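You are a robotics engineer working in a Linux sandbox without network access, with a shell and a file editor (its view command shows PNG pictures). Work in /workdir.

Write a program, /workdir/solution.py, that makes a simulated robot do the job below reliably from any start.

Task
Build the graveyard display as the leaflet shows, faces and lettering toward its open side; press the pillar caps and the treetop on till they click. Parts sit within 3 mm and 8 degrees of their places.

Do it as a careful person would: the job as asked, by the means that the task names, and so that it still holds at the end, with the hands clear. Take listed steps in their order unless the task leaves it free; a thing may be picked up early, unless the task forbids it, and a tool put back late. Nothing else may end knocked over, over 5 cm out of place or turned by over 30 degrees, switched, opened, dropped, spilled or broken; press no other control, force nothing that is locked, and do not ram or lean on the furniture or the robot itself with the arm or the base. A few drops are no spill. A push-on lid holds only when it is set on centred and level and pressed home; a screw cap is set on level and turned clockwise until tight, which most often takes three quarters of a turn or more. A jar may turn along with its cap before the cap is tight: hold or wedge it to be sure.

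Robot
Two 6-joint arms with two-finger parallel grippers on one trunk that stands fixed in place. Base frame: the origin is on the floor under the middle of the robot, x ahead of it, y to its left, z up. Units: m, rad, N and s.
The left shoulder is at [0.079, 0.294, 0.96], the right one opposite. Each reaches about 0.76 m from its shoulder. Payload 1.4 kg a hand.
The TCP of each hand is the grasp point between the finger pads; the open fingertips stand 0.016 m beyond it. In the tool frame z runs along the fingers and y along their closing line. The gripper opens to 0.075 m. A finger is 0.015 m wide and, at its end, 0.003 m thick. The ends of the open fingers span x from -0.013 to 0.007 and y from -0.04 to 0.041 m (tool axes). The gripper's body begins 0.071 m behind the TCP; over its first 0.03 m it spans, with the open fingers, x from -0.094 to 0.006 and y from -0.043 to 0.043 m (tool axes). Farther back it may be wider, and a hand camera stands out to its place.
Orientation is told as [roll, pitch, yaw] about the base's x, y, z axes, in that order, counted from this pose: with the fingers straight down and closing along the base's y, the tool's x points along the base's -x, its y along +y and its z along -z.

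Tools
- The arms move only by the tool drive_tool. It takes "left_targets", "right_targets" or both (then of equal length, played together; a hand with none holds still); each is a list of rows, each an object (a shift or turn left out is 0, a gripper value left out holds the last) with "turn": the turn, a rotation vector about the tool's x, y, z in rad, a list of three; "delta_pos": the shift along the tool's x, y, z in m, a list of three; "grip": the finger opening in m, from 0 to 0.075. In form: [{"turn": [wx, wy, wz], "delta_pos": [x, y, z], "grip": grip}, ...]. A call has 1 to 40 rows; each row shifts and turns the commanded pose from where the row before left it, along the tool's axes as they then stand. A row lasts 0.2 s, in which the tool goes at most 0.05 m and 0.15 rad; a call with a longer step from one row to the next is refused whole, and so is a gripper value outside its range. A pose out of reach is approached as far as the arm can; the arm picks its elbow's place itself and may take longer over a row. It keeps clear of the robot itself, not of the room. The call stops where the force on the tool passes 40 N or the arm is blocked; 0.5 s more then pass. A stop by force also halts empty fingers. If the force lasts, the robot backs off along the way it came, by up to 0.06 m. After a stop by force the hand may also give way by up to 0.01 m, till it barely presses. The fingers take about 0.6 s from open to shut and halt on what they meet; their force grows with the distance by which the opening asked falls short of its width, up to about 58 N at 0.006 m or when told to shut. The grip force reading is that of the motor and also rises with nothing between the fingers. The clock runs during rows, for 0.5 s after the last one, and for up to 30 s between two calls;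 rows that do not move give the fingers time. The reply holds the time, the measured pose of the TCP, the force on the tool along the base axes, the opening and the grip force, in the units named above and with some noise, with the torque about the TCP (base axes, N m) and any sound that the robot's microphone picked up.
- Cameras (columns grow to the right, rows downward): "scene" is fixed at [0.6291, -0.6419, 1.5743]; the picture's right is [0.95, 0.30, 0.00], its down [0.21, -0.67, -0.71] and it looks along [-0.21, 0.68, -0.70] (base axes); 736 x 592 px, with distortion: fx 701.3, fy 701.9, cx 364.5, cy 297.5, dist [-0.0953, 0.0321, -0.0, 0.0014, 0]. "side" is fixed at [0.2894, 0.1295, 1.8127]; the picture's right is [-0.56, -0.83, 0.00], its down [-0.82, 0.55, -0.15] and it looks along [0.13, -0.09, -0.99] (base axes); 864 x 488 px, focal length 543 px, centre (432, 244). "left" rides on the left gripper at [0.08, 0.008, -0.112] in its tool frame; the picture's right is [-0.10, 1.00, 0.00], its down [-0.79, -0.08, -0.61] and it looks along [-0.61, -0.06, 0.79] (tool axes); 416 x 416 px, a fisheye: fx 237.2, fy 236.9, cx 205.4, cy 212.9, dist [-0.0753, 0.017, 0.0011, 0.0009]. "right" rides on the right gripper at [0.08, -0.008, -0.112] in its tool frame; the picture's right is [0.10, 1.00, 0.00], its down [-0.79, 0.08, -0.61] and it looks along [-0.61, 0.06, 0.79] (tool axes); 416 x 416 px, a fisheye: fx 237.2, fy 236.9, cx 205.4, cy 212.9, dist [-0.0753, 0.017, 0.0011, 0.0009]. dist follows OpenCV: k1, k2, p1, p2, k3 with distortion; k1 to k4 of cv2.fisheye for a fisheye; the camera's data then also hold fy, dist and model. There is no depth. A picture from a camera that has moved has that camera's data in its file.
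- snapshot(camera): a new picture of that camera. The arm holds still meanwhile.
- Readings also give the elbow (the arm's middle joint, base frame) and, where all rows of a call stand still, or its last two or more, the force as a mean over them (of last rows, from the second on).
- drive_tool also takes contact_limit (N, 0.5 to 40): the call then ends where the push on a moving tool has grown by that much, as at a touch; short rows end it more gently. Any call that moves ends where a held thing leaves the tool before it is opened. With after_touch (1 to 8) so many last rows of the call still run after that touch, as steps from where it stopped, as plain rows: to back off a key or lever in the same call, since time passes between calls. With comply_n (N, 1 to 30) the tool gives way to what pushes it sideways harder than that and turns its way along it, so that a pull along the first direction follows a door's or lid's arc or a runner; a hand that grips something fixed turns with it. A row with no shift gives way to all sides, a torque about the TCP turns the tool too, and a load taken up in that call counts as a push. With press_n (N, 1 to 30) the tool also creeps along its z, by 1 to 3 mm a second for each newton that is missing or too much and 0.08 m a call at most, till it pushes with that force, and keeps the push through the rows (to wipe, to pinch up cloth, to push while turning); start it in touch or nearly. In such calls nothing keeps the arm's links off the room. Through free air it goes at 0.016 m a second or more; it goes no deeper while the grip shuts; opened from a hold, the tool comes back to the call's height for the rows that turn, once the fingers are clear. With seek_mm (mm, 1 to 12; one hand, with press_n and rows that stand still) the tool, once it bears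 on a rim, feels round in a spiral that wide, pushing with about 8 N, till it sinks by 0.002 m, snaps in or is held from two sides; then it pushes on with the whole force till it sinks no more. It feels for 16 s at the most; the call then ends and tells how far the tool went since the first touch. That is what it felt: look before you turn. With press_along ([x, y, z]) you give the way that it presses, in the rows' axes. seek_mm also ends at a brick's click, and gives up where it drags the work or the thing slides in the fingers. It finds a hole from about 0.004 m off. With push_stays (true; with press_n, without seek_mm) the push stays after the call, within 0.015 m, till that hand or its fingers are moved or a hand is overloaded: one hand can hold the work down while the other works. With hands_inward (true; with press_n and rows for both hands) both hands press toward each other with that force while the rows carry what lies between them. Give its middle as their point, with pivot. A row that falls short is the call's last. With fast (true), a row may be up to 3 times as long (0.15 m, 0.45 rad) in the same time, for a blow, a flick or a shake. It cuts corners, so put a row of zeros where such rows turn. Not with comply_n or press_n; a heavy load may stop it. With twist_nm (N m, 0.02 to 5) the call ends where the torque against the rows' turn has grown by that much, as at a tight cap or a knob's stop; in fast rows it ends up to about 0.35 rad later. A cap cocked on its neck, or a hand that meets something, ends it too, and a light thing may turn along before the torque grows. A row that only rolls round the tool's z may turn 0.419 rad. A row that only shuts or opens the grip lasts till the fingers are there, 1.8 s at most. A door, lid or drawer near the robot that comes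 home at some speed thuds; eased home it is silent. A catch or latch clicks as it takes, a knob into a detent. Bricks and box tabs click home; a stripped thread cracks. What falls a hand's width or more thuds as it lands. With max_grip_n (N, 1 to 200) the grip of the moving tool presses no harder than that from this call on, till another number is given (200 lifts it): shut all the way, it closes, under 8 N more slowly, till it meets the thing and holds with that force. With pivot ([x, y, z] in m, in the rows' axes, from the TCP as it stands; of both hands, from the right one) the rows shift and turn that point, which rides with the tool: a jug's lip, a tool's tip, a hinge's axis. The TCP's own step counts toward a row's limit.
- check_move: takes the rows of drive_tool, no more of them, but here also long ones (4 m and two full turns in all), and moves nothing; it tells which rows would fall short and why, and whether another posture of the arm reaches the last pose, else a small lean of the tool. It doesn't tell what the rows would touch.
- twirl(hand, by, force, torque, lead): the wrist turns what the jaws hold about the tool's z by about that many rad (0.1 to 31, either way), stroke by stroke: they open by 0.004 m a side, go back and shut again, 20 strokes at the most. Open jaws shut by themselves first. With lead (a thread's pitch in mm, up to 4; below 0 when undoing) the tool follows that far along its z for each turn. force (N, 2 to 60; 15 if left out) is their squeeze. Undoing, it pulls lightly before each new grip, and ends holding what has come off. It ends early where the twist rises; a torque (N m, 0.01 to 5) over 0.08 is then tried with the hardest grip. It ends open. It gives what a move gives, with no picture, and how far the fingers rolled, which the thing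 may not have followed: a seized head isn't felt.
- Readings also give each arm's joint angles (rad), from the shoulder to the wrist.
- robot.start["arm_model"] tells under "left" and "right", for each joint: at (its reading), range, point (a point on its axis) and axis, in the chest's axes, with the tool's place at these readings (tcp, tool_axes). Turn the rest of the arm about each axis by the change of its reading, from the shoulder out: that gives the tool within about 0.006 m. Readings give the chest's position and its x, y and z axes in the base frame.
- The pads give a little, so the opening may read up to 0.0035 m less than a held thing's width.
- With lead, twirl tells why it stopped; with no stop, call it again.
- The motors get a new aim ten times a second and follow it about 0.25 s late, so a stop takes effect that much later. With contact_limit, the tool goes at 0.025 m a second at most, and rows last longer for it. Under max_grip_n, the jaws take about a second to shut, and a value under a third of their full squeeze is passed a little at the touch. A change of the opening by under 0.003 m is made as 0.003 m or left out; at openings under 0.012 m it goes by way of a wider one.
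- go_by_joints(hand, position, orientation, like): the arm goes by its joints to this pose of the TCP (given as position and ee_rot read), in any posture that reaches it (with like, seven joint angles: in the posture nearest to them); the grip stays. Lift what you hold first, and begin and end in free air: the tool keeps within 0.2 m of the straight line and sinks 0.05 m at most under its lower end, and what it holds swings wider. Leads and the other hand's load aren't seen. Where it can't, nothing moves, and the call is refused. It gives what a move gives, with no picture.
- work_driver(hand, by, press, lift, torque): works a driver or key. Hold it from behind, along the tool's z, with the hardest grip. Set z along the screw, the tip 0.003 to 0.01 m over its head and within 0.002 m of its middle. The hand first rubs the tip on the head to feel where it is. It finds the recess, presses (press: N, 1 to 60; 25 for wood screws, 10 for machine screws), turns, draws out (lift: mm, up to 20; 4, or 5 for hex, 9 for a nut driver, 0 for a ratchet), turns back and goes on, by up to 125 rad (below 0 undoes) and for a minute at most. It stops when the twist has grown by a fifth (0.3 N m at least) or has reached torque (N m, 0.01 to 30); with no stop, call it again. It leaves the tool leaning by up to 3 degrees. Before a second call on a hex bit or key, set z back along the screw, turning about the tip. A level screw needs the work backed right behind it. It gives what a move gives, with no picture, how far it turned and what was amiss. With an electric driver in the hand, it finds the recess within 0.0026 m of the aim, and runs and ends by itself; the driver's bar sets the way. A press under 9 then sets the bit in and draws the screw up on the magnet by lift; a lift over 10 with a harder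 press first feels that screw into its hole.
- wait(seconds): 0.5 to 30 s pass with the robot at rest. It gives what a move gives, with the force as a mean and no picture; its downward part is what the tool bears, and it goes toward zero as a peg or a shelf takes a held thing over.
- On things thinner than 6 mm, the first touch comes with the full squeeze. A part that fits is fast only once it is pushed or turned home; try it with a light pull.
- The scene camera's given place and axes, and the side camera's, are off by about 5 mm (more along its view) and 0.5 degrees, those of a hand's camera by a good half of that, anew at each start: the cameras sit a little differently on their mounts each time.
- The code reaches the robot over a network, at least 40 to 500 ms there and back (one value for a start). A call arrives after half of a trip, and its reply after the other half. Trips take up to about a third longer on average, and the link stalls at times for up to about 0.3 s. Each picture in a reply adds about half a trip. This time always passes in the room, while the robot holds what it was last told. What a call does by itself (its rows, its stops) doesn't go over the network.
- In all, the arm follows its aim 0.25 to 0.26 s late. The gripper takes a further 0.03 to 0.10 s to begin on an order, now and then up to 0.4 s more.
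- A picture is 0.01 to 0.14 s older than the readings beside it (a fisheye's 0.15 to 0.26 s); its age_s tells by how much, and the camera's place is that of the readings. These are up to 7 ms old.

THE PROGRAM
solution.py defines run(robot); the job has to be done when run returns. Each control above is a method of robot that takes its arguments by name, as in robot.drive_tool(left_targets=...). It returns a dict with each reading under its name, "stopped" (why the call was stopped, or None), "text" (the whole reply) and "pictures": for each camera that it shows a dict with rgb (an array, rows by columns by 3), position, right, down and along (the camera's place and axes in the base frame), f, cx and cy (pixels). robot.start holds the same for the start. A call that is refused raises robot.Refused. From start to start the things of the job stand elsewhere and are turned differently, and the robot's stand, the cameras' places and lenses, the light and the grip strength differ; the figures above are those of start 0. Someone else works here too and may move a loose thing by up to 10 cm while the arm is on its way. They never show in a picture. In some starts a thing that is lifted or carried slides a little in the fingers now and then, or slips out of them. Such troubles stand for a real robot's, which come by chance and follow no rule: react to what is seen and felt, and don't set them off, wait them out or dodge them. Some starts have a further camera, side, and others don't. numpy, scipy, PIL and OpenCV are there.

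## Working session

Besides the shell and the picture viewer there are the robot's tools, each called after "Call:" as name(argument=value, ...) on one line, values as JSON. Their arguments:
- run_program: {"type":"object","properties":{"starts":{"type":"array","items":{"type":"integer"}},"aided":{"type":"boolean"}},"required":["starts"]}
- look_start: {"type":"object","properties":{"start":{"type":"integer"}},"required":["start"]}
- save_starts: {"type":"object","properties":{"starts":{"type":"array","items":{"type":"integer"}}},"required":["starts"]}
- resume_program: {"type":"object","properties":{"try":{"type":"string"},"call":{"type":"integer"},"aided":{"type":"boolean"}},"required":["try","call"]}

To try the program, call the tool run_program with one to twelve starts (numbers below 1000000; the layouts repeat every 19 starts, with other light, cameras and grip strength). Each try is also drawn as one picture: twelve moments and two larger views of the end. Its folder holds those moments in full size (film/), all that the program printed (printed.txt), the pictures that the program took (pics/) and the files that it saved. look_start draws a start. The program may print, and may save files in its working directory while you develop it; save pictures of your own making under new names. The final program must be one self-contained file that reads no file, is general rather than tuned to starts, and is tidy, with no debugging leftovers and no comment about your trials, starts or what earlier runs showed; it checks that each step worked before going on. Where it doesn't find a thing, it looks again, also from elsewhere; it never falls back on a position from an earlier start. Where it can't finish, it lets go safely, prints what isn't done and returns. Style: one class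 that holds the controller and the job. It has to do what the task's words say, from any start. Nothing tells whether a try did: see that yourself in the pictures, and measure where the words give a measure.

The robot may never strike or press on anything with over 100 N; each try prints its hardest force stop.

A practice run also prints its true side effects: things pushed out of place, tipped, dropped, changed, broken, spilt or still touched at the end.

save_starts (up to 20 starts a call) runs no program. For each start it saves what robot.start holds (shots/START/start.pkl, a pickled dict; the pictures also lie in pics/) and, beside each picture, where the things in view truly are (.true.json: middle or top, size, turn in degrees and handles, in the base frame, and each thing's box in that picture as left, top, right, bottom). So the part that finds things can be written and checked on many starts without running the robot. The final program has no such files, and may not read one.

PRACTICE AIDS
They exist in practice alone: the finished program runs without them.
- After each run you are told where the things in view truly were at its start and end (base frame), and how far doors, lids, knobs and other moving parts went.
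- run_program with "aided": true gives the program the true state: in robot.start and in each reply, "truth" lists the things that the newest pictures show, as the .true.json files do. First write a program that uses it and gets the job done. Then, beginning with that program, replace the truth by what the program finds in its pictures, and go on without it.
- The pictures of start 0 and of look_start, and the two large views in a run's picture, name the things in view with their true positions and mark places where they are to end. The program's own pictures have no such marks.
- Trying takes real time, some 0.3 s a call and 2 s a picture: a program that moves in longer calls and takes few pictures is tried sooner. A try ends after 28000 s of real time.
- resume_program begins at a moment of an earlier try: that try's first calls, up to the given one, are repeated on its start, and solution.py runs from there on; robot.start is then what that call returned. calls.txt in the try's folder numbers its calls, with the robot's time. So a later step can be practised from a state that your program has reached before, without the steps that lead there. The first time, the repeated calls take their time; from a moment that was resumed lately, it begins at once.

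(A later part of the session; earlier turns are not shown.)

```bash
cd /workdir; cat src/e_core.py
```

```text
# ---------------------------------------------------------------- the controller and the job

class Builder:
    """Builds the graveyard display. One filter estimates the arms' flaws and the places of all things."""

    def __init__(self, robot):
        self.robot = robot
        self.covariance = np.zeros((0, 0))
        self.frames = []
        self.seated = {}
        self.reserved = []
        self.mirages = []
        self.balks = []
        self.clicks = self.drags = 0
        self.busy = None
        self.surveyed = self.doubtful = False
        self.audited = set()
        self.chance = np.random.default_rng(0)
        self.arms = [self.add_arm("left", 1), self.add_arm("right", -1)]
        self.things = [self.add_thing(KINDS[name]) for name in ("rack", "stand", "leaflet", "plinth")]
        self.rack, self.stand, self.leaflet, self.plinth = self.things
        self.parts = [self.add_thing(seat.kind) for seat in SEATS]
        self.things += self.parts
        self.read(robot.start)

    # ------------------------------------------------------------ estimation

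    def add_state(self, covariance):
        first = len(self.covariance)
        self.covariance = block_diag(self.covariance, covariance)
        return slice(first, len(self.covariance))

    def add_frame(self, parent, place, spreads):
        frame = Record(slot=self.add_state(np.diag(np.square(spreads))), parent=parent, place=place)
        self.frames.append(frame)
        return frame

    def add_arm(self, name, side):
        start = self.robot.start
        angles = np.array(start[name + "_joint angles"])[JOINT_READINGS]
        arm = Record(slot=self.add_state(np.diag(FLAW_SPREADS ** 2)), name=name, side=side, flaws=FLAW_MEANS.copy(),
                     angles=angles, way=np.zeros(6), bias=np.zeros(3), held=None, pinch=None, parked=False,
                     lags=LAG_MEANS.copy(), doubt=np.diag(np.r_[np.zeros(6), LAG_SPREADS] ** 2), surprise=0,
                     lens=make_lens(start["pictures"][name]), table=None)
        self.rebase(arm, angles, 3)
        arm.root = self.add_frame(None, nudged(arm_root(side), np.array([0, 0, 0, 0, -0.011, 0])),
                                  [1 * MM, 1 * MM, 3 * MM, 0.007, 0.007, 0.001])
        arm.camera = self.add_frame(arm, CAMERA_MOUNTS[side], [3.5 * MM, 3.5 * MM, 4.5 * MM, 0.005, 0.005, 0.005])
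        return arm

    def add_thing(self, kind):
        thing = self.add_frame(None, np.eye(4), np.zeros(6))
        thing.kind, thing.shape, thing.lost = kind, kind.shape, True
        thing.sized = thing.faced = thing.fast = False
        thing.failures, thing.setbacks, thing.searches, thing.signs = 0, 0, 0, np.zeros(len(FACE_SPINS))
        return thing

    def locate(self, frame):
        """The pose of a frame (of an arm: its tool) in the room, and how it depends on the filter's state."""
        if frame is None:
            return np.eye(4), np.zeros((6, len(self.covariance)))
        if hasattr(frame, "angles"):
            table = flaw_table(frame.side, frame.angles, frame.way)
            joints = arm_frames(frame.side, frame.angles + table @ frame.flaws)
            parent, local, own = frame.root, joints[6], arm_jacobian(frame.side, joints) @ table
        else:
            parent, local, own = frame.parent, frame.place, np.eye(6)
        base, jacobian = self.locate(parent)
        place = base @ local
        jacobian = lever(place[:3, 3] - base[:3, 3]) @ jacobian
        jacobian[:, frame.slot] = both(base[:3, :3]) @ own
        return place, jacobian

    def where(self, frame):
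        return self.locate(frame)[0]

    def relate(self, origin, frame):
        """Like locate, but as seen from another frame."""
        base, base_jacobian = self.locate(origin)
        place, jacobian = self.locate(frame)
        return (inverse(base) @ place,
                both(base[:3, :3].T) @ (jacobian - lever(place[:3, 3] - base[:3, 3]) @ base_jacobian))

    def attach(self, thing, parent):
        thing.place, jacobian = self.relate(parent, thing)
        thing.parent = parent
        self.covariance[thing.slot] = jacobian @ self.covariance
        self.covariance[:, thing.slot] = self.covariance @ jacobian.T

    def loosen(self, thing, spreads, about=None):
        """Allow that a thing has moved by so much (mm and degrees), turning about a point in its parent's frame."""
        back = lever(np.zeros(3) if about is None else thing.place[:3, 3] - about)
        spreads = np.multiply(spreads, UNITS) * (RACK_PLAY if thing.parent is self.rack else 1)
        self.covariance[thing.slot, thing.slot] += back @ np.diag(spreads ** 2) @ back.T

    def reset(self, thing, parent, place, spreads, about=None):
        thing.parent, thing.place, thing.lost = parent, place, False
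        self.covariance[thing.slot] = self.covariance[:, thing.slot] = 0
        self.loosen(thing, spreads, about)

    def fuse(self, sightings):
        """Take in sightings: each gives evidence on the pose of a frame as seen from its origin."""
        information = block_diag(*[s.information for s in sightings])
        total = np.zeros(len(self.covariance))
        for _ in range(3):
            relations = [self.relate(s.origin, s.frame) for s in sightings]
            jacobian = np.vstack([r[1] for r in relations])
            pull = np.concatenate([s.pull + s.information @ difference(s.place, r[0])
                                   for s, r in zip(sightings, relations)])
            shared = self.covariance @ jacobian.T
            gain = shared @ np.linalg.inv(np.eye(len(pull)) + information @ jacobian @ shared)
            step = gain @ (pull + information @ jacobian @ total) - total
            total += step
            for arm in self.arms:
                arm.flaws += step[arm.slot]
            for frame in self.frames:
                frame.place = nudged(frame.place, step[frame.slot])
            if np.abs(step).max() < 0.003:
                break
        self.covariance -= gain @ information @ shared.T
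        self.covariance = (self.covariance + self.covariance.T) / 2

    # ------------------------------------------------------------ readings and motion

    def read(self, reply):
        self.clicks += "snap" in reply.get("text", "")
        for arm in self.arms:
            name = arm.name + "_"
            angles = np.array(reply[name + "joint angles"])[JOINT_READINGS]
            arm.position = np.array(reply[name + "position"]) - arm_root(arm.side)[:3, 3]
            frames = arm_frames(arm.side, angles)
            slope = arm_jacobian(arm.side, frames)[:3]
            angles = angles + slope.T @ np.linalg.solve(slope @ slope.T + 0.01 * np.eye(3),
                                                        arm.position - arm.bias - frames[6, :3, 3])
            change = angles - arm.angles
            if np.abs(change).max() > 0.003 or norm(slope @ change) > 0.4 * MM:
                arm.way = np.clip(arm.way + change / JOINT_PLAY * (np.abs(change) > 0.001), -1, 1)
                arm.angles = angles
                self.wander(arm, np.exp(-norm(change) / 0.6))
            arm.gap = reply[name + "finger_gap"]
            arm.squeeze = reply[name + "grip_force"]
            arm.force = np.array(reply.get(name + "mean force") or reply[name + "ft_force"])

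    def wander(self, arm, kept):
        own = slice(arm.slot.start, arm.slot.start + 6)
        arm.flaws[:6] *= kept
        self.covariance[own] *= kept
        self.covariance[:, own] *= kept
        self.covariance[own, own] += np.diag((1 - kept * kept) * FLAW_SPREADS[:6] ** 2)

    def readings_for(self, arm, tool):
        """The joint readings at which the tool truly has this pose, coming from where it is."""
        q = solve_arm(arm.side, inverse(arm.root.place) @ tool)[0]
        way = np.clip(arm.way + (q - self.posture(arm)) / 0.002, -1, 1)
        return q - flaw_table(arm.side, q - arm.flaws[6:12], way) @ arm.flaws

    @staticmethod
    def rebase(arm, command, doubt):
        """Take it that the robot holds this command, give or take so many times its usual noise."""
        arm.command, arm.aim = command, arm_frames(arm.side, command)[6]
        back = lever(-arm.aim[:3, 3])
        arm.doubt[:6] = arm.doubt[:, :6] = 0
        arm.doubt[:6, :6] = doubt ** 2 * back @ AIM_NOISE @ back.T

    def send(self, arm, commands, grip=None, **options):
        """Drive through commanded joint angles, one row each, setting the fingers halfway. Rows count to four decimals only."""
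        rows, aim = [], arm.aim
        for q in commands:
            step = inverse(aim) @ arm_frames(arm.side, q)[6]
            shift, spin = step[:3, 3].round(4), turn_vector(step[:3, :3]).round(4)
            rows.append({"delta_pos": shift.tolist(), "turn": spin.tolist()})
            aim = aim @ pose(shift, turn(spin))
        if grip is not None:
            rows[len(rows) // 2]["grip"] = float(grip)
        reply = self.robot.drive_tool(**{arm.name + "_targets": rows}, **options)
        arm.command, arm.aim = commands[-1], aim
        self.read(reply)
        self.note("reply", reply)
        reply["cut short"] = bool(reply["stopped"]) or "out of reach" in reply["text"]
        if reply["cut short"]:
            self.rebase(arm, arm.angles + arm.way * JOINT_LAG * (not reply["stopped"]), 12)
        if arm.held and "left the tool" in reply["text"]:
            self.read(self.robot.wait(seconds=1))
            if arm.gap < 1.2 * MM:
                self.drop(arm)
        return reply

    def drop(self, arm):
        thing, arm.held = arm.held, None
        self.attach(thing, None)
        self.lose(thing)
        raise RuntimeError(f"the {thing.kind.name} has slipped out of the fingers")

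    def follow(self, arm, path, rest=0, free=True, **options):
        """Move along joint readings, one row each, leading each joint by its friction."""
        commands, way, reached = [], np.zeros(6), [arm.angles]
        for i, q in enumerate(path):
            ahead = path[min(i + 2, len(path) - 1)] - reached[-1]
            way = np.where(np.abs(ahead) > 0.0015, np.sign(ahead), way)
            reached.append(np.where(way * (q - reached[-1]) > 0, q, reached[-1]))
            commands.append(q + lag_table(arm.side, q, way) @ arm.lags)
        commands = self.paced(arm, commands) + commands[-1:] * rest
        for first in range(0, len(commands), 40):
            if self.send(arm, commands[first:first + 40], **options)["cut short"]:
                return
        if free and len(path) + rest > 3:
            self.learn_lags(arm, way, way * (reached[-1] - reached[-8:][0]) > 0.004)

    def learn_lags(self, arm, way, sliding):
        """From where a free move ends, correct the joints' lags and the pose that the robot is taken to aim at."""
        frames = arm_frames(arm.side, arm.angles)
        slope, table = arm_jacobian(arm.side, frames), lag_table(arm.side, arm.angles, way)
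        effect = np.hstack([-lever(frames[6, :3, 3]), slope @ table])
        error = difference(arm.aim, frames[6]) - slope @ table @ arm.lags
        noise = slope @ np.diag((np.where(sliding, 0.15, 0.7) * JOINT_LAG + 0.001) ** 2) @ slope.T + AIM_NOISE
        surprise = error @ np.linalg.solve(effect @ arm.doubt @ effect.T + noise, error)
        if min(surprise, arm.surprise) > 20:
            self.rebase(arm, arm.command, 12)
        spread = effect @ arm.doubt @ effect.T + noise
        gain = arm.doubt @ effect.T @ np.linalg.inv(spread) * min(1.0, 12 / (error @ np.linalg.solve(spread, error)))
        step = gain @ error
        self.note("lag", error, surprise, arm)
        arm.aim, arm.lags = pose(step[:3], turn(step[3:6])) @ arm.aim, arm.lags + step[6:]
        arm.command, arm.surprise = solve_arm(arm.side, arm.aim)[0], surprise
        arm.doubt -= gain @ effect @ arm.doubt
        arm.doubt[:6, :6] += 0.002 * AIM_NOISE

    @staticmethod
    def paced(arm, commands):
        """The commands, with others put in where a step is too long for a row."""
        out = [arm.command]
        for q in commands:
            start = out[-1]
            for count in range(1, 99):
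                between = np.linspace(start, q, count + 1)
                poses = [arm_frames(arm.side, b)[6] for b in between]
                steps = np.array([difference(a, b) for a, b in zip(poses, poses[1:])])
                if np.linalg.norm(steps[:, :3], axis=1).max() < 0.045 and np.linalg.norm(steps[:, 3:], axis=1).max() < 0.14:
                    break
            out += list(between[1:])
        return out[1:]

    def glide(self, arm, tool, rows=4, rest=0, **options):
        """Move the tool to a pose in a straight line, easing in."""
        start = self.where(arm)
        step = difference(tool, start)
        shares = np.sin(np.linspace(0, np.pi / 2, rows + 1)[1:])
        self.follow(arm, [self.readings_for(arm, nudged(start, k * step)) for k in shares], rest, **options)

    def land(self, arm, tool, point, lift, rest=1):
        """Come down on a pose from a little off it, turning about a point on the way.

        Every joint then moves enough, to the very end, for its friction to act alike each time."""
        goal = solve_arm(arm.side, inverse(arm.root.place) @ tool)[0]
        axes = joint_axes(arm.side, arm.root.place @ arm_frames(arm.side, goal))[3:]
        ways = np.array([[shifted(turned_about(tool, point, share * 1.8 * DEG * np.dot(signs, axes)), share * lift)
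                          for signs in product((-1, 1), repeat=3)] for share in (1, 1 / 3)])
        postures, strain = self.strain(arm, ways)
        late = 3 * (postures[1] - goal)
        moving = np.minimum(np.minimum(np.abs(late), (postures[0] - goal) * np.sign(late)) / JOINT_LAG, 3)
        if self.where(arm)[2, 3] < tool[2, 3] + 3 * MM:
            self.glide(arm, shifted(self.where(arm), 0.7 * lift), 2, free=False)
        self.glide(arm, ways[0, np.argmax(moving.min(1) + moving[:, 1:4].min(1) - 0.3 * np.minimum(strain[0], 50))], 3, free=False)
        self.glide(arm, tool, 8, rest, free=False)

    def press(self, arm, angles, force, point):
        """Command what makes the joints' springs push with this force at a point of the tool."""
        frames = arm.root.place @ arm_frames(arm.side, self.posture(arm))
        torques = (lever(point - frames[6, :3, 3]) @ arm_jacobian(arm.side, frames))[:3].T @ force
        goal = angles + torques / JOINT_STIFFNESS
        return self.send(arm, self.paced(arm, np.linspace(arm.command, goal, 4)[1:]) + [goal] * 2)

    def set_grip(self, arm, gap, **options):
        return self.send(arm, [arm.command], grip=gap, **options)

    # ------------------------------------------------------------ seeing

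    def snapshot(self, arm):
        picture = self.robot.snapshot(camera=arm.name)["pictures"][arm.name]
        tool = inverse(arm_root(arm.side)) @ given_pose(picture) @ inverse(CAMERA_MOUNTS[arm.side])
        arm.angles, arm.bias = solve_arm(arm.side, tool)[0], arm.position - tool[:3, 3]
        view = self.blank_view(arm, self.where(arm.camera), arm.gap - 0.5 * MM * bool(arm.held))
        view.image = picture["rgb"].astype(np.float32)
        if arm.table is None:
            arm.table = table_tone(view.image, view.usable)
        view.table, view.traits = arm.table, traits_of(view.image, arm.table)
        view.bare = likeness(view.traits, 0).astype(np.float32)
        return view

    @staticmethod
    def blank_view(arm, camera, gap):
        lens, tool = arm.lens, inverse(arm.camera.place)
        palm = draw(lens, [Record(shape=PALM, place=tool)], (0, 0, lens.width, lens.height), False)[1][0]
        return Record(arm=arm, lens=lens, pose=camera, hand=Record(shape=hand_shape(arm.side, gap), place=tool, prior=None),
                      usable=lens.usable & (cv2.dilate((palm > 0).astype(np.uint8), np.ones((15, 15))) == 0))

    def scene(self, view, without=()):
        """The hand and all known bodies, in the camera's frame."""
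        bodies = [(thing.shape, self.where(thing)) for thing in self.things if not thing.lost and thing not in without]
        bodies += [(BEAM, np.eye(4))] + ([(OPEN_TABLE, np.eye(4))] if self.rack.lost else [(BENCH, self.where(self.rack))])
        return [view.hand] + [Record(shape=shape, place=inverse(view.pose) @ place) for shape, place in bodies]

    def study_hand(self, view):
        """Find how the camera sits on the hand from the fingers in its picture."""
        arm, place = view.arm, view.hand.place
        hand = Record(shape=view.hand.shape, place=place, prior=(place, np.diag(np.array([0.004] * 3 + [0.005] * 3) ** -2)),
                      roughness=lambda _: np.diag(np.array([0.5 * MM] * 3 + [0.003] * 3) ** 2))
        match(view, [hand], (40, 150, 390, 370), [5, 5, 4, 3, 2, 2, 1, 1, 0, 0, 0])
        self.fuse([sighting(arm.camera, arm, **vars(hand.evidence))])
        view.hand.place = inverse(arm.camera.place)

    def fit(self, view, thing):
        """Fit one thing's model to a view, starting from what the filter expects."""
        arm, lens = view.arm, view.lens
        expected, spread = self.foresee(arm.camera, thing)
        values, vectors = np.linalg.eigh(spread)
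        steps, place = (vectors * np.sqrt(values)).T, expected
        doubt = max(np.abs(to_pixels(lens, apply(nudged(place, step), thing.shape.frame))
                           - to_pixels(lens, apply(place, thing.shape.frame))).mean() for step in steps)
        if doubt > 3.5 and not (thing is arm.held and thing.kind.name == "fence"):
            steps = steps @ (both(view.pose[:3, :3]) @ lever(place[:3, :3] @ thing.shape.middle)).T
            place = inverse(view.pose) @ climb([view], thing.kind.dots, (view.pose @ place)[None], steps, self.chance, 90)[0]
            doubt = 2 + 0.05 * doubt
        box = pixel_box(lens, apply(place, thing.shape.frame), 8 + 4 * doubt)
        if box is None:
            return None
        riders = [other for other in self.things if other.parent is thing and not other.lost]
        body = Record(shape=model(thing.shape.solids + [part for other in riders for part in moved(other.shape.solids, other.place)]),
                      place=place, prior=(expected, np.linalg.inv(2 * spread)), roughness=lambda place: model_spread(thing, place))
        copy = match(view, [body] + self.backdrop(view, box, [thing] + riders), box,
                     [level for level in (6, 4, 4, 3, 2, 2, 1.5) if level < 2.5 * doubt] + [1, 0.5, 0, 0])
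        mine = (copy.spread.get(1, 0) > 0.3) & view.usable[box[1]:box[3], box[0]:box[2]]
        if mine.sum() < 30:
            return None
        found = sighting(arm.camera, thing, **vars(body.evidence))
        gain, covered, _ = support([view], thing.kind.dots, (view.pose @ body.place)[None])[:, 0]
        found.copy, found.backing = copy, 1.0 if thing is arm.held else gain / (covered + 1)
        found.misfit = float(np.mean(np.log1p(copy.misfit[mine] / 6)))
        found.surprise = self.surprise(found)
        return found

    def contest(self, view, thing, priors, levels):
        """Fit a thing to a view from each of several priors. Gives the bodies, with misfits that can be compared."""
        bodies = [Record(shape=thing.shape, place=prior[0], prior=prior, roughness=lambda place: model_spread(thing, place))
                  for prior in priors]
        box = pixel_box(view.lens, np.vstack([apply(body.place, thing.shape.frame) for body in bodies]), 6)
        backdrop, usable = self.backdrop(view, box, [thing]), view.usable[box[1]:box[3], box[0]:box[2]]
        for body in bodies:
            body.misfit = np.log1p(match(view, [body] + backdrop, box, levels).misfit[usable] / 6).sum()
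        return bodies

    def backdrop(self, view, box, without):
        """The hand, and as one body all other known things that reach into a box of the view."""
        solids = []
        for thing in self.things:
            if thing not in without and not thing.lost:
                seen = inverse(view.pose) @ self.where(thing)
                if pixel_box(view.lens, apply(seen, thing.shape.frame), 0, box):
                    solids += moved(thing.shape.solids, seen)
        return [view.hand] + ([Record(shape=model(solids), place=np.eye(4), prior=None)] if solids else [])

    def foresee(self, camera, thing):
        """The pose in which a camera should see a thing, and its spread."""
        expected, jacobian = self.relate(camera, thing)
        return expected, jacobian @ self.covariance @ jacobian.T + np.diag(np.array([0.3 * MM] * 3 + [0.003] * 3) ** 2)

    def surprise(self, found):
        """By how many spreads a sighting is off what the filter expects."""
        expected, spread = self.foresee(found.origin, found.frame)
        step = difference(found.place, expected)
        return float(np.sqrt(step @ np.linalg.solve(spread, step)))

    def unsettle(self, arm, found):
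        """Put what is surprising in a sighting down to a passing flaw of the arm, so that it leaves no lasting mark."""
        wandering = arm.slot.start + np.arange(6)
        for times in (1, 2, 4, 8, 16, 32):
            if self.surprise(found) > 4.5:
                self.covariance[wandering, wandering] += (times * FLAW_SPREADS[:6]) ** 2

    def track(self, view, thing, slack, about=None):
        """Update a thing's pose from a view, allowing for a move by the slack if need be. Tells whether it is there."""
        view.pose = self.where(view.arm.camera)
        expect(view, self.scene(view, [thing] if thing in self.parts and thing.parent is None else self.parts + [thing]))
        found, known = self.fit(view, thing), self.covariance.copy()
        amiss = found and (found.misfit > 0.8 or found.surprise > 4.5 or found.backing < -0.1)
        if amiss or found and thing in self.parts and found.backing < 0.25 * thing.kind.vivid:
            first = found
            self.loosen(thing, slack, about)
            found = self.fit(view, thing)
            if not amiss and not (found and found.backing > first.backing + 0.15):
                found, self.covariance = first, known.copy()
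        if found and found.surprise > 5.5 and np.any(slack):
            self.loosen(thing, np.multiply(slack, found.surprise / 2), about)
            found = self.fit(view, thing)
        self.note("track", view, thing, found)
        riders = sum(other.parent is thing for other in self.parts)
        if not found or found.backing < -0.1 or found.misfit > (0.9 if found.surprise < 5.5 else 0.3 + 0.01 * riders):
            self.covariance = known
            return False
        self.unsettle(view.arm, found)
        self.fuse([found])
        view.pose = self.where(view.arm.camera)
        return True

    def in_sight(self, view, thing):
        """How many pixels of a thing the view should show, as last expected."""
        return 0 if thing.lost else support([view], thing.kind.dots, self.where(thing)[None])[1, 0]

    def in_plain_sight(self, view, thing):
        """Whether the view should show a fair part of a thing, not hidden by other parts."""
        expect(view, self.scene(view, [thing]))
        shown = self.in_sight(view, thing)
        expect(view, self.scene(view, self.parts))
        return shown > max(150, 0.6 * self.in_sight(view, thing))

    def screened(self, view, thing, share=0.4):
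        """Whether other things leave less than a share of what the hand leaves to be seen of a thing."""
        expect(view, [view.hand])
        unhindered = self.in_sight(view, thing)
        expect(view, self.scene(view, [thing]))
        return self.in_sight(view, thing) < share * unhindered

    def notice_gaps(self, view):
        """Count loose parts as lost, and the display as in doubt, if the view shows the bare ground in their places."""
        expect(view, self.scene(view, self.parts))
        for thing in self.parts:
            if not thing.lost and not thing.fast and thing.parent not in self.arms:
                gain, covered, _ = support([view], thing.kind.dots, self.where(thing)[None])[:, 0]
                if gain < -0.62 * covered - 15 and self.in_plain_sight(view, thing):
                    self.note("gap", thing, gain, covered)
                    if thing in self.seated.values():
                        self.doubtful = True
                    else:
                        self.lose(thing)

    def lose(self, thing):
        thing.lost, thing.faced, thing.fast, thing.searches, thing.signs = True, False, False, 0, np.zeros(len(FACE_SPINS))
        self.unseat(thing)

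    def unseat(self, thing):
        self.seated = {name: other for name, other in self.seated.items() if other is not thing}

    def note(self, *what):
        pass
```

```bash
cd /workdir; cat src/g_plan.py
```

```text
    # ------------------------------------------------------------ planning

    def obstacles(self, without=()):
        """All that an arm must keep clear of, but for the table's top and the other arm.

        The more often the task in hand has failed, the closer the hand may come; it may even brush the kit's own parts."""
        leeway = min(self.busy.failures if self.busy else 0, 5) * 0.5 * MM
        out, margin = [make_obstacle(BEAM, np.eye(4), 0.01 - 4 * leeway)], max(5 * MM - 6 * leeway, -2 * leeway)
        if not self.rack.lost:
            out.append(make_obstacle(FURNITURE, self.where(self.rack), max(margin, 0)))
        return out + [make_obstacle(thing.kind.bulk, self.where(thing), margin if thing is self.leaflet else -leeway)
                      for thing in self.things if thing not in without and not thing.lost]

    def other(self, arm):
        return self.arms[arm is self.arms[0]]

    def arm_obstacle(self, arm, posture, gap, margin):
        middles, radii = self.arm_balls(arm, posture[None], gap, False)
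        corners = middles[:, 0].T[:, None] + radii[:, None, None] * np.vstack([np.eye(3), -np.eye(3)])
        return make_obstacle(model([solid(corners.reshape(-1, 3) / MM, "hand")]), np.eye(4), margin)

    @staticmethod
    def posture(arm):
        return arm.angles + flaw_table(arm.side, arm.angles, arm.way) @ arm.flaws

    @staticmethod
    def arm_balls(arm, postures, gap, fine, load=None):
        frames = arm.root.place @ arm_frames(arm.side, postures)
        groups = LINK_BALLS + [(6, hand_balls([arm.side], gap, fine))]
        if load is not None:
            groups.append((6, np.c_[load, np.zeros(len(load))]))
        return (np.concatenate([carried(frames[:, link], balls) for link, balls in groups], 2),
                np.concatenate([balls[:, 3] for _, balls in groups]).astype(np.float32))

    def room_for(self, arm, postures, gap, obstacles, fine=True, load=None, horizon=0.012):
        """The room that the arm has in each posture. The fingertips may come closer to the table than to things."""
        middles, radii = self.arm_balls(arm, postures, gap, fine, load)
        heights = middles[2] - radii - TABLE
        over_table = np.where((radii > 0) | (not fine), heights, np.minimum(3 * heights + MM, heights + 6 * MM)).min(1)
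        from_root = (np.hypot(*(middles[:2, :, 13:] - arm.root.place[:2, 3, None, None])) - radii[13:] - 0.085).min(1)
        return np.min([over_table, from_root, clearance(middles, radii + WRIST_SWAY * fine * (radii > 0.03), obstacles, horizon)], 0)

    @staticmethod
    def strain(arm, tools):
        """Postures for tool poses, and a cost that grows without bound toward the ends of the arm's range."""
        postures, spare = solve_arm(arm.side, inverse(arm.root.place) @ tools)
        margin = np.minimum(postures - JOINT_LOW - np.maximum(arm.flaws[6:12], 0),
                            JOINT_HIGH - postures + np.minimum(arm.flaws[6:12], 0)).min(-1)
        with np.errstate(divide="ignore"):
            slack = np.maximum(spare - 0.3 * MM, 0)
            return postures, 0.05 / np.maximum(margin - 0.03, 0) + 0.08 / np.sqrt(slack) + (7 * MM / (slack + MM)) ** 2

    def exposure(self, arm, postures):
        """By how much an arm's load, if it has one, is nearer to the table's edges in each posture than it should be."""
        if not arm.held:
            return np.zeros(len(postures))
        tools = inverse(self.where(self.rack)) @ arm.root.place @ arm_frames(arm.side, postures)[:, 6]
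        return np.maximum(SAFE_CORNER - tools[:, :2, 3], 0).max(1)

    def stance(self, thing):
        """The pose by which a thing is taken: a panel that leans in the rack counts as upright under its top."""
        place = self.where(thing)
        return turned_about(place, apply(place, Z * 0.039), least_turn(place[:3, 2], Z)) if thing.parent is self.rack else place

    def grasps_for(self, thing):
        grasps, arm = grasp_table(thing.kind), thing.parent
        return with_hold(grasps, inverse(thing.place), arm.gap + MM, arm.pinch) if arm in self.arms else grasps

    def odd_grasps(self, thing):
        """The usual pinches, and more that are made up from random attitudes in which the hand gets to the thing."""
        place, chance, count, kind, usual = self.stance(thing), self.chance, 20000, thing.kind, grasp_table(thing.kind)
        families = [([tool] * 2, width, spot) for tool, width, spot in zip(usual.tools[:, 0], usual.widths, usual.spots)]
        obstacles, tools = self.obstacles([thing]), np.tile(np.eye(4), (count, 1, 1))
        pinches = list(product(kind.pinches, pad_spots(kind)[::2]))
        for arm, level in product(self.arms, (False, True)):
            outward = place[:3, 3] - arm.root.place[:3, 3]
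            if level:
                angles = chance.normal((0, -1.28, 0), (0.2, 0.08, 0.15), (count, 3))
            else:
                angles = np.c_[chance.normal(size=count) * chance.choice([0.3, 1.3], count), -chance.uniform(-0.3, 1.5, count),
                               chance.uniform(-2, 2, count) * chance.choice([0.3, 1], count)]
            angles[:, 0] += np.arctan2(outward[1], outward[0])
            tools[:, :3, :3] = place[:3, :3].T @ Rotation.from_euler("ZYZ", angles).as_matrix() @ DOWNWARD
            for (middle, yaw, width), spot in product(kind.tips, [PAD_EDGE]) if level else pinches:
                middle, gaps = np.multiply(middle, MM), np.full(count, width * MM + OPENING)
                tools[:, :3, 3] = middle - tools[:, :3, :3] @ spot
                lines = settled_lines(kind, yaw, tools[:, :3, 1])
                postures, strain = self.strain(arm, place @ tools)
                kept = np.flatnonzero((np.sum(lines * tools[:, :3, 1], 1) > np.cos((14 if kind.rights >= 20 or level else 38) * DEG))
                                      & ((tools[:, 2, 0] < -0.85) | (not level)) & (strain < 30)
                                      & (lowest_of_hand(place @ tools, gaps) > TABLE))[:700]
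                if len(kept):
                    for k in kept[self.room_for(arm, postures[kept], gaps[0], obstacles, False) > MM][:400 // len(kind.pinches)]:
                        settled = turned_about(tools[k], middle, least_turn(tools[k, :3, 1], lines[k]))
                        families.append(([settled, tools[k].copy()], width * MM, spot))
        return make_grasps(kind, families)

    def make_station(self, grasps, place, care=1.0, extra=0.0, source=False, seat=None):
        """A pose at which a thing is taken up or put down, with hopeful costs of all grasps of both arms there."""
        tools = place @ grasps.tools
        slant = np.abs((place @ grasps.held)[..., 2, 1]) * ~(source & (grasps.widths[:, None] < 5 * MM))
        hopeful = (slant < (0.3 if seat and not source else 0.65)) & (tools[..., 2, 2] < -0.15) & (source | ~grasps.leaning)
        tools = tools[hopeful]
        shared = ((grasps.costs + extra + 12 * slant)[hopeful] + care * 2.5 * (1 + tools[:, 2, 2])
                  + np.where(lowest_of_hand(tools, grasps.openings[hopeful]) < TABLE, np.inf, 0))
        if seat and not source:
            shared += 5 * (tools[:, 2] @ CAMERA_MOUNTS[1][:, 3] + seat.depth + 0.007 < TABLE + LOW_VIEW)
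            for attitude in [attitude for name, attitude in self.balks if name == seat.name]:
                shared += 2 * (np.sum(tools[:, :3, :3] * attitude, (1, 2)) > 1 + 2 * np.cos(20 * DEG))
        if seat and seat.name == "treetop" and not source:
            shared += 5 * (np.linalg.norm(tools[:, :2] @ CAMERA_MOUNTS[1][:, 3] - place[:2, 3], axis=1) < 0.025)
        if seat and seat.kind.name == "cap" and not source:
            overhang = np.linalg.norm(tools[:, :2] @ (-0.044, 0, -0.24, 1) - place[:2, 3], axis=1)
            shared += np.where(overhang < 0.08, (overhang / 0.06) ** 4, np.inf)
        costs = np.full((2,) + hopeful.shape, np.inf, np.float32)
        for row, arm in zip(costs, self.arms):
            row[hopeful] = shared + care * self.strain(arm, tools)[1]
        return Record(place=place, costs=costs, checked=np.isinf(costs), best=costs.min(2), settles=None, seat=seat,
                      rise=max(STAND_OFF, seat.depth + HOVER) if seat else STAND_OFF)

    def source_station(self, thing, grasps):
        """The station at which a thing is now. After failures chance has a say in the grasp."""
        seat = next((seat for seat in SEATS if seat.kind is thing.kind and self.occupant(seat) is thing), None)
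        whims = self.chance.exponential(0.6 * thing.failures, (len(grasps.costs), 1))
        station = self.make_station(grasps, self.stance(thing), 0.5, whims, True, seat)
        for index, arm in enumerate(self.arms):
            if arm.held is thing:
                station.costs[:], station.checked[:] = np.inf, True
                station.costs[index, 0, 0] = 0
                station.best = station.costs.min(2)
        return station

    def check_station(self, station, grasps, index, beyond, obstacles):
        """Replace the most promising hopeful costs of one arm at a station by true ones."""
        arm = self.arms[index]
        promise = np.where(station.checked[index], np.inf, station.costs[index] + beyond[:, None]).ravel()
        chosen = np.argsort(promise)[:40]
        families, variants = np.unravel_index(chosen[np.isfinite(promise[chosen])], grasps.costs.shape)
        for opening in np.unique(grasps.openings[families, variants]):
            at = tuple(k[grasps.openings[families, variants] == opening] for k in (families, variants))
            ways = approaches(station.place @ grasps.tools[at], station.rise)
            postures, strain = self.strain(arm, ways)
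            room = self.room_for(arm, postures.reshape(-1, 6), opening, obstacles).reshape(len(ways), -1).min(0)
            with np.errstate(divide="ignore"):
                station.costs[index][at] += 3 * MM / np.maximum(room - 0.7 * MM, 0) - 0.26 + 0.2 * (strain.max(0) - strain[0])
            station.checked[index][at] = True
        station.best = station.costs.min(2)

    def free_spots(self, thing, obstacles):
        """Roomy spots on the table: one near each arm and one between them."""
        grid = np.stack(np.meshgrid(np.arange(SAFE_CORNER[0], 0.48, 0.01), np.arange(SAFE_CORNER[1], 0.05, 0.01), [0.008]), -1)
        points = apply(self.where(self.rack), grid.reshape(-1, 3))
        room = clearance(points.T[..., None], np.zeros(1), obstacles + self.reserved, 0.07) - thing.shape.radius
        spots = []
        for wish in ((0.42, 0.2), (0.42, -0.2), (0.38, 0.0)) + self.chance.normal(0, 0.025 * min(thing.failures, 4), (3, 2)):
            score = np.where(room > 0.008, room - 0.2 * np.linalg.norm(points[:, :2] - wish, axis=1), -np.inf)
            for spot in spots:
                score[np.linalg.norm(points[:, :2] - spot, axis=1) < 0.05] = -np.inf
            if np.isfinite(score.max()):
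                spots.append(points[score.argmax(), :2])
        return spots

    def fence_stopovers(self, thing, grasps, obstacles):
        """Free slots of the rack and, for a fence that lies, the table and ledges where the fingers get at both its faces."""
        places = [(self.seat_pose(slot), slot) for slot in SLOTS if slot.kind is thing.kind and not self.occupant(slot)]
        if lean_of(self.where(thing)) > 20 * DEG:
            lying = [self.where(holder) @ ledge for holder in (self.rack, self.stand) for ledge in ledges(holder.shape)]
            lying += [resting(thing.shape, rot_z(yaw * DEG) @ rot_x(90 * DEG), x, y)
                      for x, y in self.free_spots(thing, obstacles) for yaw in range(0, 360, 45)]
            room = clearance(carried(pose(Z * 5 * MM) @ lying, thing.kind.points), np.zeros(len(thing.kind.points)), obstacles)
            places += [(place, None) for place, free in zip(lying, room > 2 * MM) if free]
        stations = [self.make_station(grasps, place, 1.0 if slot else 0.5, seat=slot) for place, slot in places]
        for station in stations:
            station.settles = self.make_station(grasps, station.place, 0.5, source=True, seat=station.seat)
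        return stations

    def stopovers(self, thing, grasps, obstacles):
        """Stations where the thing can be set down and taken anew."""
        kind, stations = thing.kind, []
        if kind.name == "fence":
            return self.fence_stopovers(thing, grasps, obstacles)
        now, held, yaws = self.where(thing)[2, :3], thing.parent in self.arms, np.arange(0, 360, 30) * DEG
        sides = kind.rests[1:] if held or now[2] < -0.5 else [now] if now[2] < 0.9 else []
        axes = thinned(np.array([np.cross(side, Z) / norm(side[:2]) for side in sides if norm(side[:2]) > 0.3]).reshape(-1, 3), 0.1)
        for x, y in self.free_spots(thing, obstacles):
            def station(rotation, extra):
                return self.make_station(grasps, resting(thing.shape, rotation, x, y), 0.5, extra)

            stations += [station(rot_z(yaw) @ turn(least_turn(side, Z)), 0.5) for side in sides for yaw in yaws]
            uprights = [station(rot_z(yaw), 3.0 * (kind.name == "cross")) for yaw in yaws[yaws < 2 * np.pi / kind.turns]]
            stations += uprights
            for (k, yaw), axis, share in product(enumerate(yaws), axes, (0.5, 1)) if now[2] < 0.5 and kind.rights else ():
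                stations.append(station(rot_z(yaw) @ turn(axis * share * kind.rights * DEG), 2 * share ** 2))
                stations[-1].settles = uprights[k % len(uprights)]
        return stations

    def plan(self, things, goals=None, seat=None, ignored=()):
        """The first move of the cheapest way to bring one of the things to a goal pose or else to any free spot."""
        moves = []
        for indirect, odd, enough in ((False, False, 7), (True, False, 14), (True, True, 0)):
            for thing in things:
                if odd and thing.parent in self.arms:
                    continue
                grasps = self.odd_grasps(thing) if odd else self.grasps_for(thing)
                stops = self.stopovers(thing, grasps, self.obstacles([thing])) if indirect or goals is None else []
                ends = stops if goals is None else [self.make_station(grasps, goal, seat=seat) for goal in goals]
                move = ends and self.cheapest(grasps, self.source_station(thing, grasps), stops * indirect, ends,
                                              self.obstacles([thing, *ignored]))
                if move:
                    move.thing = thing
                    moves.append(move)
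            if min((move.cost for move in moves), default=np.inf) < enough + 7 * (goals is None):
                break
        return min(moves, key=lambda move: move.cost + 6 * self.may_spring(move), default=None)

    def may_spring(self, move):
        """Whether a move pulls a fence out of the rack at such a slant that it may spring against one behind it."""
        thing = move.thing
        return thing.parent is self.rack and abs(move.grasp[1, 2]) > np.sin(SLOT_LEAN) and any(
            other.parent is self.rack and not other.lost and other.place[1, 3] > thing.place[1, 3] + 0.02 for other in self.parts)

    def make_room(self, things, goals, seat):
        """A move that takes a loose part out of the way of the hand that is to fetch one of the things."""
        ends = np.array([self.where(things[0])] + ([self.seat_pose(seat)] if seat else []))[:, :3, 3]
        loose = [thing for thing in self.parts if not thing.lost and thing not in [*things, *self.seated.values()]]
        loose.sort(key=lambda thing: np.linalg.norm(ends - self.where(thing)[:3, 3], axis=1).min())
        for count in (1, 2, 4, 8):
            move = self.plan(things, goals, seat, loose[:count])
            if move:
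                postures = self.strain(move.arm, approaches(np.array([self.stance(move.thing) @ move.grasp, move.tool]), move.lift))[0]
                blockers = [thing for thing in loose[:count] if self.room_for(move.arm, postures.reshape(-1, 6), move.opening, [
                    make_obstacle(thing.kind.bulk, self.where(thing))]).min() < 2 * MM]
                self.reserved += [self.arm_obstacle(move.arm, posture, move.opening, 0.01) for posture in postures[0]]
                return self.plan(blockers) if blockers else move
        return None

    def any_way_down(self, thing):
        """A move that lays a held thing on the table in whatever attitude leaves it least far to fall."""
        arm, obstacles, count, moves = thing.parent, self.obstacles([thing]), 6000, []
        tools, gaps = np.tile(np.eye(4), (count, 1, 1)), np.full(count, arm.gap + OPENING)
        tools[:, :3, :3] = Rotation.random(count, random_state=self.chance).as_matrix()
        places = tools @ thing.place
        lowest = np.minimum((places[:, 2, :3] @ thing.shape.corners.T).min(1) + places[:, 2, 3], lowest_of_hand(tools, gaps) - 2 * MM)
        middles = places[:, :3] @ np.r_[thing.shape.middle, 1]
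        for x, y in self.free_spots(thing, obstacles):
            tools[:, :3, 3] = np.c_[x - middles[:, 0], y - middles[:, 1], TABLE - lowest]
            postures, strain = self.strain(arm, approaches(tools, STAND_OFF))
            costs = strain.max(0) + 200 * (middles[:, 2] - lowest) + 2 * tools[:, 2, 2]
            for k in np.argsort(costs)[:30]:
                if np.isfinite(costs[k]) and self.room_for(arm, postures[:, k], gaps[0], obstacles).min() > 2 * MM:
                    moves.append(Record(arm=arm, thing=thing, cost=costs[k], seat=None, tool=tools[k].copy(), width=arm.gap,
                                        held=inverse(thing.place)))
        return min(moves, key=lambda move: move.cost, default=None)

    def raking(self, thing):
        """A move that slides a part nearer, or into the open, with the shut fingertips hooked behind one of its sides."""
        place, obstacles, chance, count, moves = self.where(thing), self.obstacles([thing]), self.chance, 600, []
        points, middle = apply(place, thing.kind.points), apply(place, thing.shape.middle)
        own, tools = [make_obstacle(thing.kind.bulk, place)], np.tile(np.eye(4), (count, 1, 1))
        for arm, side in product(self.arms, [side for side in np.vstack([place.T[:3, :3], -place.T[:3, :3]]) if abs(side[2]) < 0.7]):
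            outward, spoke = (middle - arm.root.place[:3, 3]) * [1, 1, 0], side * np.max((points - middle) @ side)
            shift = -RAKE * side * [1, 1, 0] / norm(side[:2])
            depth = apply(inverse(self.where(self.rack)), middle + shift)[1]
            if depth < -0.22:
                continue
            angles = chance.uniform((-0.8, -1.1, -np.pi), (0.8, 0, np.pi), (count, 3)) + X * np.arctan2(outward[1], outward[0])
            tools[:, :3, :3] = Rotation.from_euler("ZYZ", angles).as_matrix() @ DOWNWARD
            tools[:, :3, 3] = middle + spoke - 8 * MM * shift / RAKE - tools[:, :3, :3] @ FINGERTIPS
            tools[:, 2, 3] += np.abs(tools[:, 2, :2]) @ (5.5 * MM, 2.7 * MM) - MM
            postures, strain = self.strain(arm, np.concatenate([approaches(tools, STAND_OFF), [pose(shift + Z * 2 * MM) @ tools]]))
            blocked = -clearance((points + Z * 2 * MM + np.outer([0.3, 1], shift)[:, None]).transpose(2, 0, 1), np.zeros(len(points)),
                                 obstacles, 0.005).sum()
            roomy = clearance((middle + shift)[:, None, None], np.zeros(1), obstacles, 0.05)[0]
            costs = (0.3 * strain.max(0) + 60 * (norm(outward + shift) + max(depth, 0) - roomy) + 300 * blocked
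                     + chance.exponential(0.2 * thing.failures))
            costs[lowest_of_hand(tools, np.zeros(count)) < TABLE] = np.inf
            for k in np.argsort(costs)[:100]:
                if np.isfinite(costs[k]) and self.room_for(arm, postures[:1, k], 0, own)[0] > 1.5 * MM:
                    if self.room_for(arm, postures[:, k], 0, obstacles).min() > 0.5 * MM:
                        moves.append(Record(arm=arm, grasp=inverse(place) @ shifted(tools[k], Z * 4 * MM), opening=0, shift=shift,
                                            cost=costs[k]))
                        break
        return min(moves, key=lambda move: move.cost, default=None)

    def cheapest(self, grasps, source, stops, ends, obstacles):
        for _ in range(60):
            layers = [(ends, np.zeros(len(ends)))]
            onward = [np.min([end.best for end in ends], 0)]
            for _ in range(3 if stops else 0):
                layers.append((stops, np.array([((stop.settles or stop).best + onward[-1]).min() + 2 for stop in stops])))
                onward.append(np.min([stop.best + value for stop, value in zip(*layers[-1])], 0))
            totals = [(source.best + cost).min() for cost in onward]
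            if not np.isfinite(min(totals)):
                return None
            station, moves, sure = source, [], True
            for level in range(int(np.argmin(totals)), -1, -1):
                index, family = np.unravel_index((station.best + onward[level]).argmin(), station.best.shape)
                stations, values = layers[level]
                target = stations[np.argmin([other.best[index, family] for other in stations] + values)]
                taking, putting = (s.costs[index, family].argmin() for s in (station, target))
                move = make_move(self.arms[index], grasps, family, taking)
                move.cost, move.lift, move.seat = min(totals), station.rise, target.seat
                move.tool = target.place @ grasps.tools[family, putting]
                moves.append(move)
                for one, variant, beyond in ((station, taking, onward[level]), (target, putting, station.best)):
                    if not one.checked[index, family, variant]:
                        sure = False
                        self.check_station(one, grasps, index, beyond[index], obstacles)
                station = target.settles or target
            if sure:
                return moves[0]
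        return None

    def waypoints(self, arm, ends):
        """Random postures to pass through between two others, with the hand drawn back, up and in."""
        share, lift, fold = self.chance.random((3, 130, 1))
        nodes = ends[0] + np.clip(2 * share - 0.5, 0, 1) * (ends[1] - ends[0])
        tools = arm_frames(arm.side, nodes[:60])[:, 6]
        inward = -tools[:, :3, 3] * [1, 1, 0] / np.linalg.norm(tools[:, :2, 3], axis=1, keepdims=True)
        back, rise, drawn = self.chance.random((3, 60, 1)) ** 2
        tools[:, :3, 3] += 0.14 * rise * Z + 0.16 * drawn * inward - 0.06 * back * tools[:, :3, 2]
        nodes += lift ** 2 * [0, -0.9, 0, 0, 0, 0] + (1.3 * fold - 0.3) * lift * [0, -0.4, 0.9, -0.6, 0, 0]
        nodes[:60] = solve_arm(arm.side, tools)[0]
        nodes[100:] += self.chance.normal(size=(30, 6)) * [0.2, 0.1, 0.1, 0.3, 0.3, 0.4]
        return np.clip(nodes, JOINT_LOW + 0.12, JOINT_HIGH - 0.12)

    def route(self, arm, goal, gap, strictness):
        """Postures that lead to the goal posture clear of everything, or None."""
        ends, other = np.array([self.posture(arm), goal]), self.other(arm)
        obstacles = self.obstacles([arm.held]) + [self.arm_obstacle(other, self.posture(other), other.gap, 0.03)]
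        load = apply(arm.held.place, arm.held.kind.points) if arm.held else None
        weights = np.array([0.5, 0.5, 0.4, 0.25, 0.2, 0.08])

        def room_at(postures, late):
            """The room in each posture, with the fingers as they are now or, late on the way, as they are to be."""
            room = np.zeros(len(postures))
            for chosen, width in ((~late, arm.gap), (late, gap)):
                if chosen.any():
                    room[chosen] = self.room_for(arm, postures[chosen], width, obstacles, False, load, 0.03)
            return room

        def lack(postures):
            """How much of the wanted room each posture lacks; no end of it where there is too little."""
            distances = np.linalg.norm((postures[:, None] - ends) * weights, axis=-1)
            wanted = np.minimum(0.028, (at_ends + 0.35 * distances).min(1))
            room = room_at(postures, distances[:, 1] < distances[:, 0])
            lacking = np.maximum(wanted - room, 0) + 0.12 * self.exposure(arm, postures)
            return np.where(room < np.minimum(strictness * wanted, wanted) - 2.5 * MM, 100, lacking)

        at_ends = room_at(ends, np.array([False, True]))
        nodes = self.waypoints(arm, ends)
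        nodes = np.vstack([ends, nodes[lack(nodes) < 0.03 * (1 - strictness)]])
        lengths = np.linalg.norm((nodes[:, None] - nodes) * weights, axis=-1)
        costs, unchecked = lengths + 0.04, np.ones(lengths.shape, bool)
        for tries in range(100):
            total, before = shortest_path(costs + 0.01 * tries * unchecked, indices=1, return_predecessors=True)
            if total[0] > 100:
                return None
            path = [0]
            while path[-1] != 1:
                path.append(before[path[-1]])
            legs = [leg for leg in zip(path, path[1:]) if unchecked[leg]]
            if not legs:
                return nodes[path]
            for a, b in legs:
                postures = np.linspace(nodes[a], nodes[b], int(lengths[a, b] / 0.012) + 2)
                costs[a, b] = costs[b, a] = costs[a, b] + 15 * lack(postures).max()
                unchecked[a, b] = unchecked[b, a] = False
        return None
```

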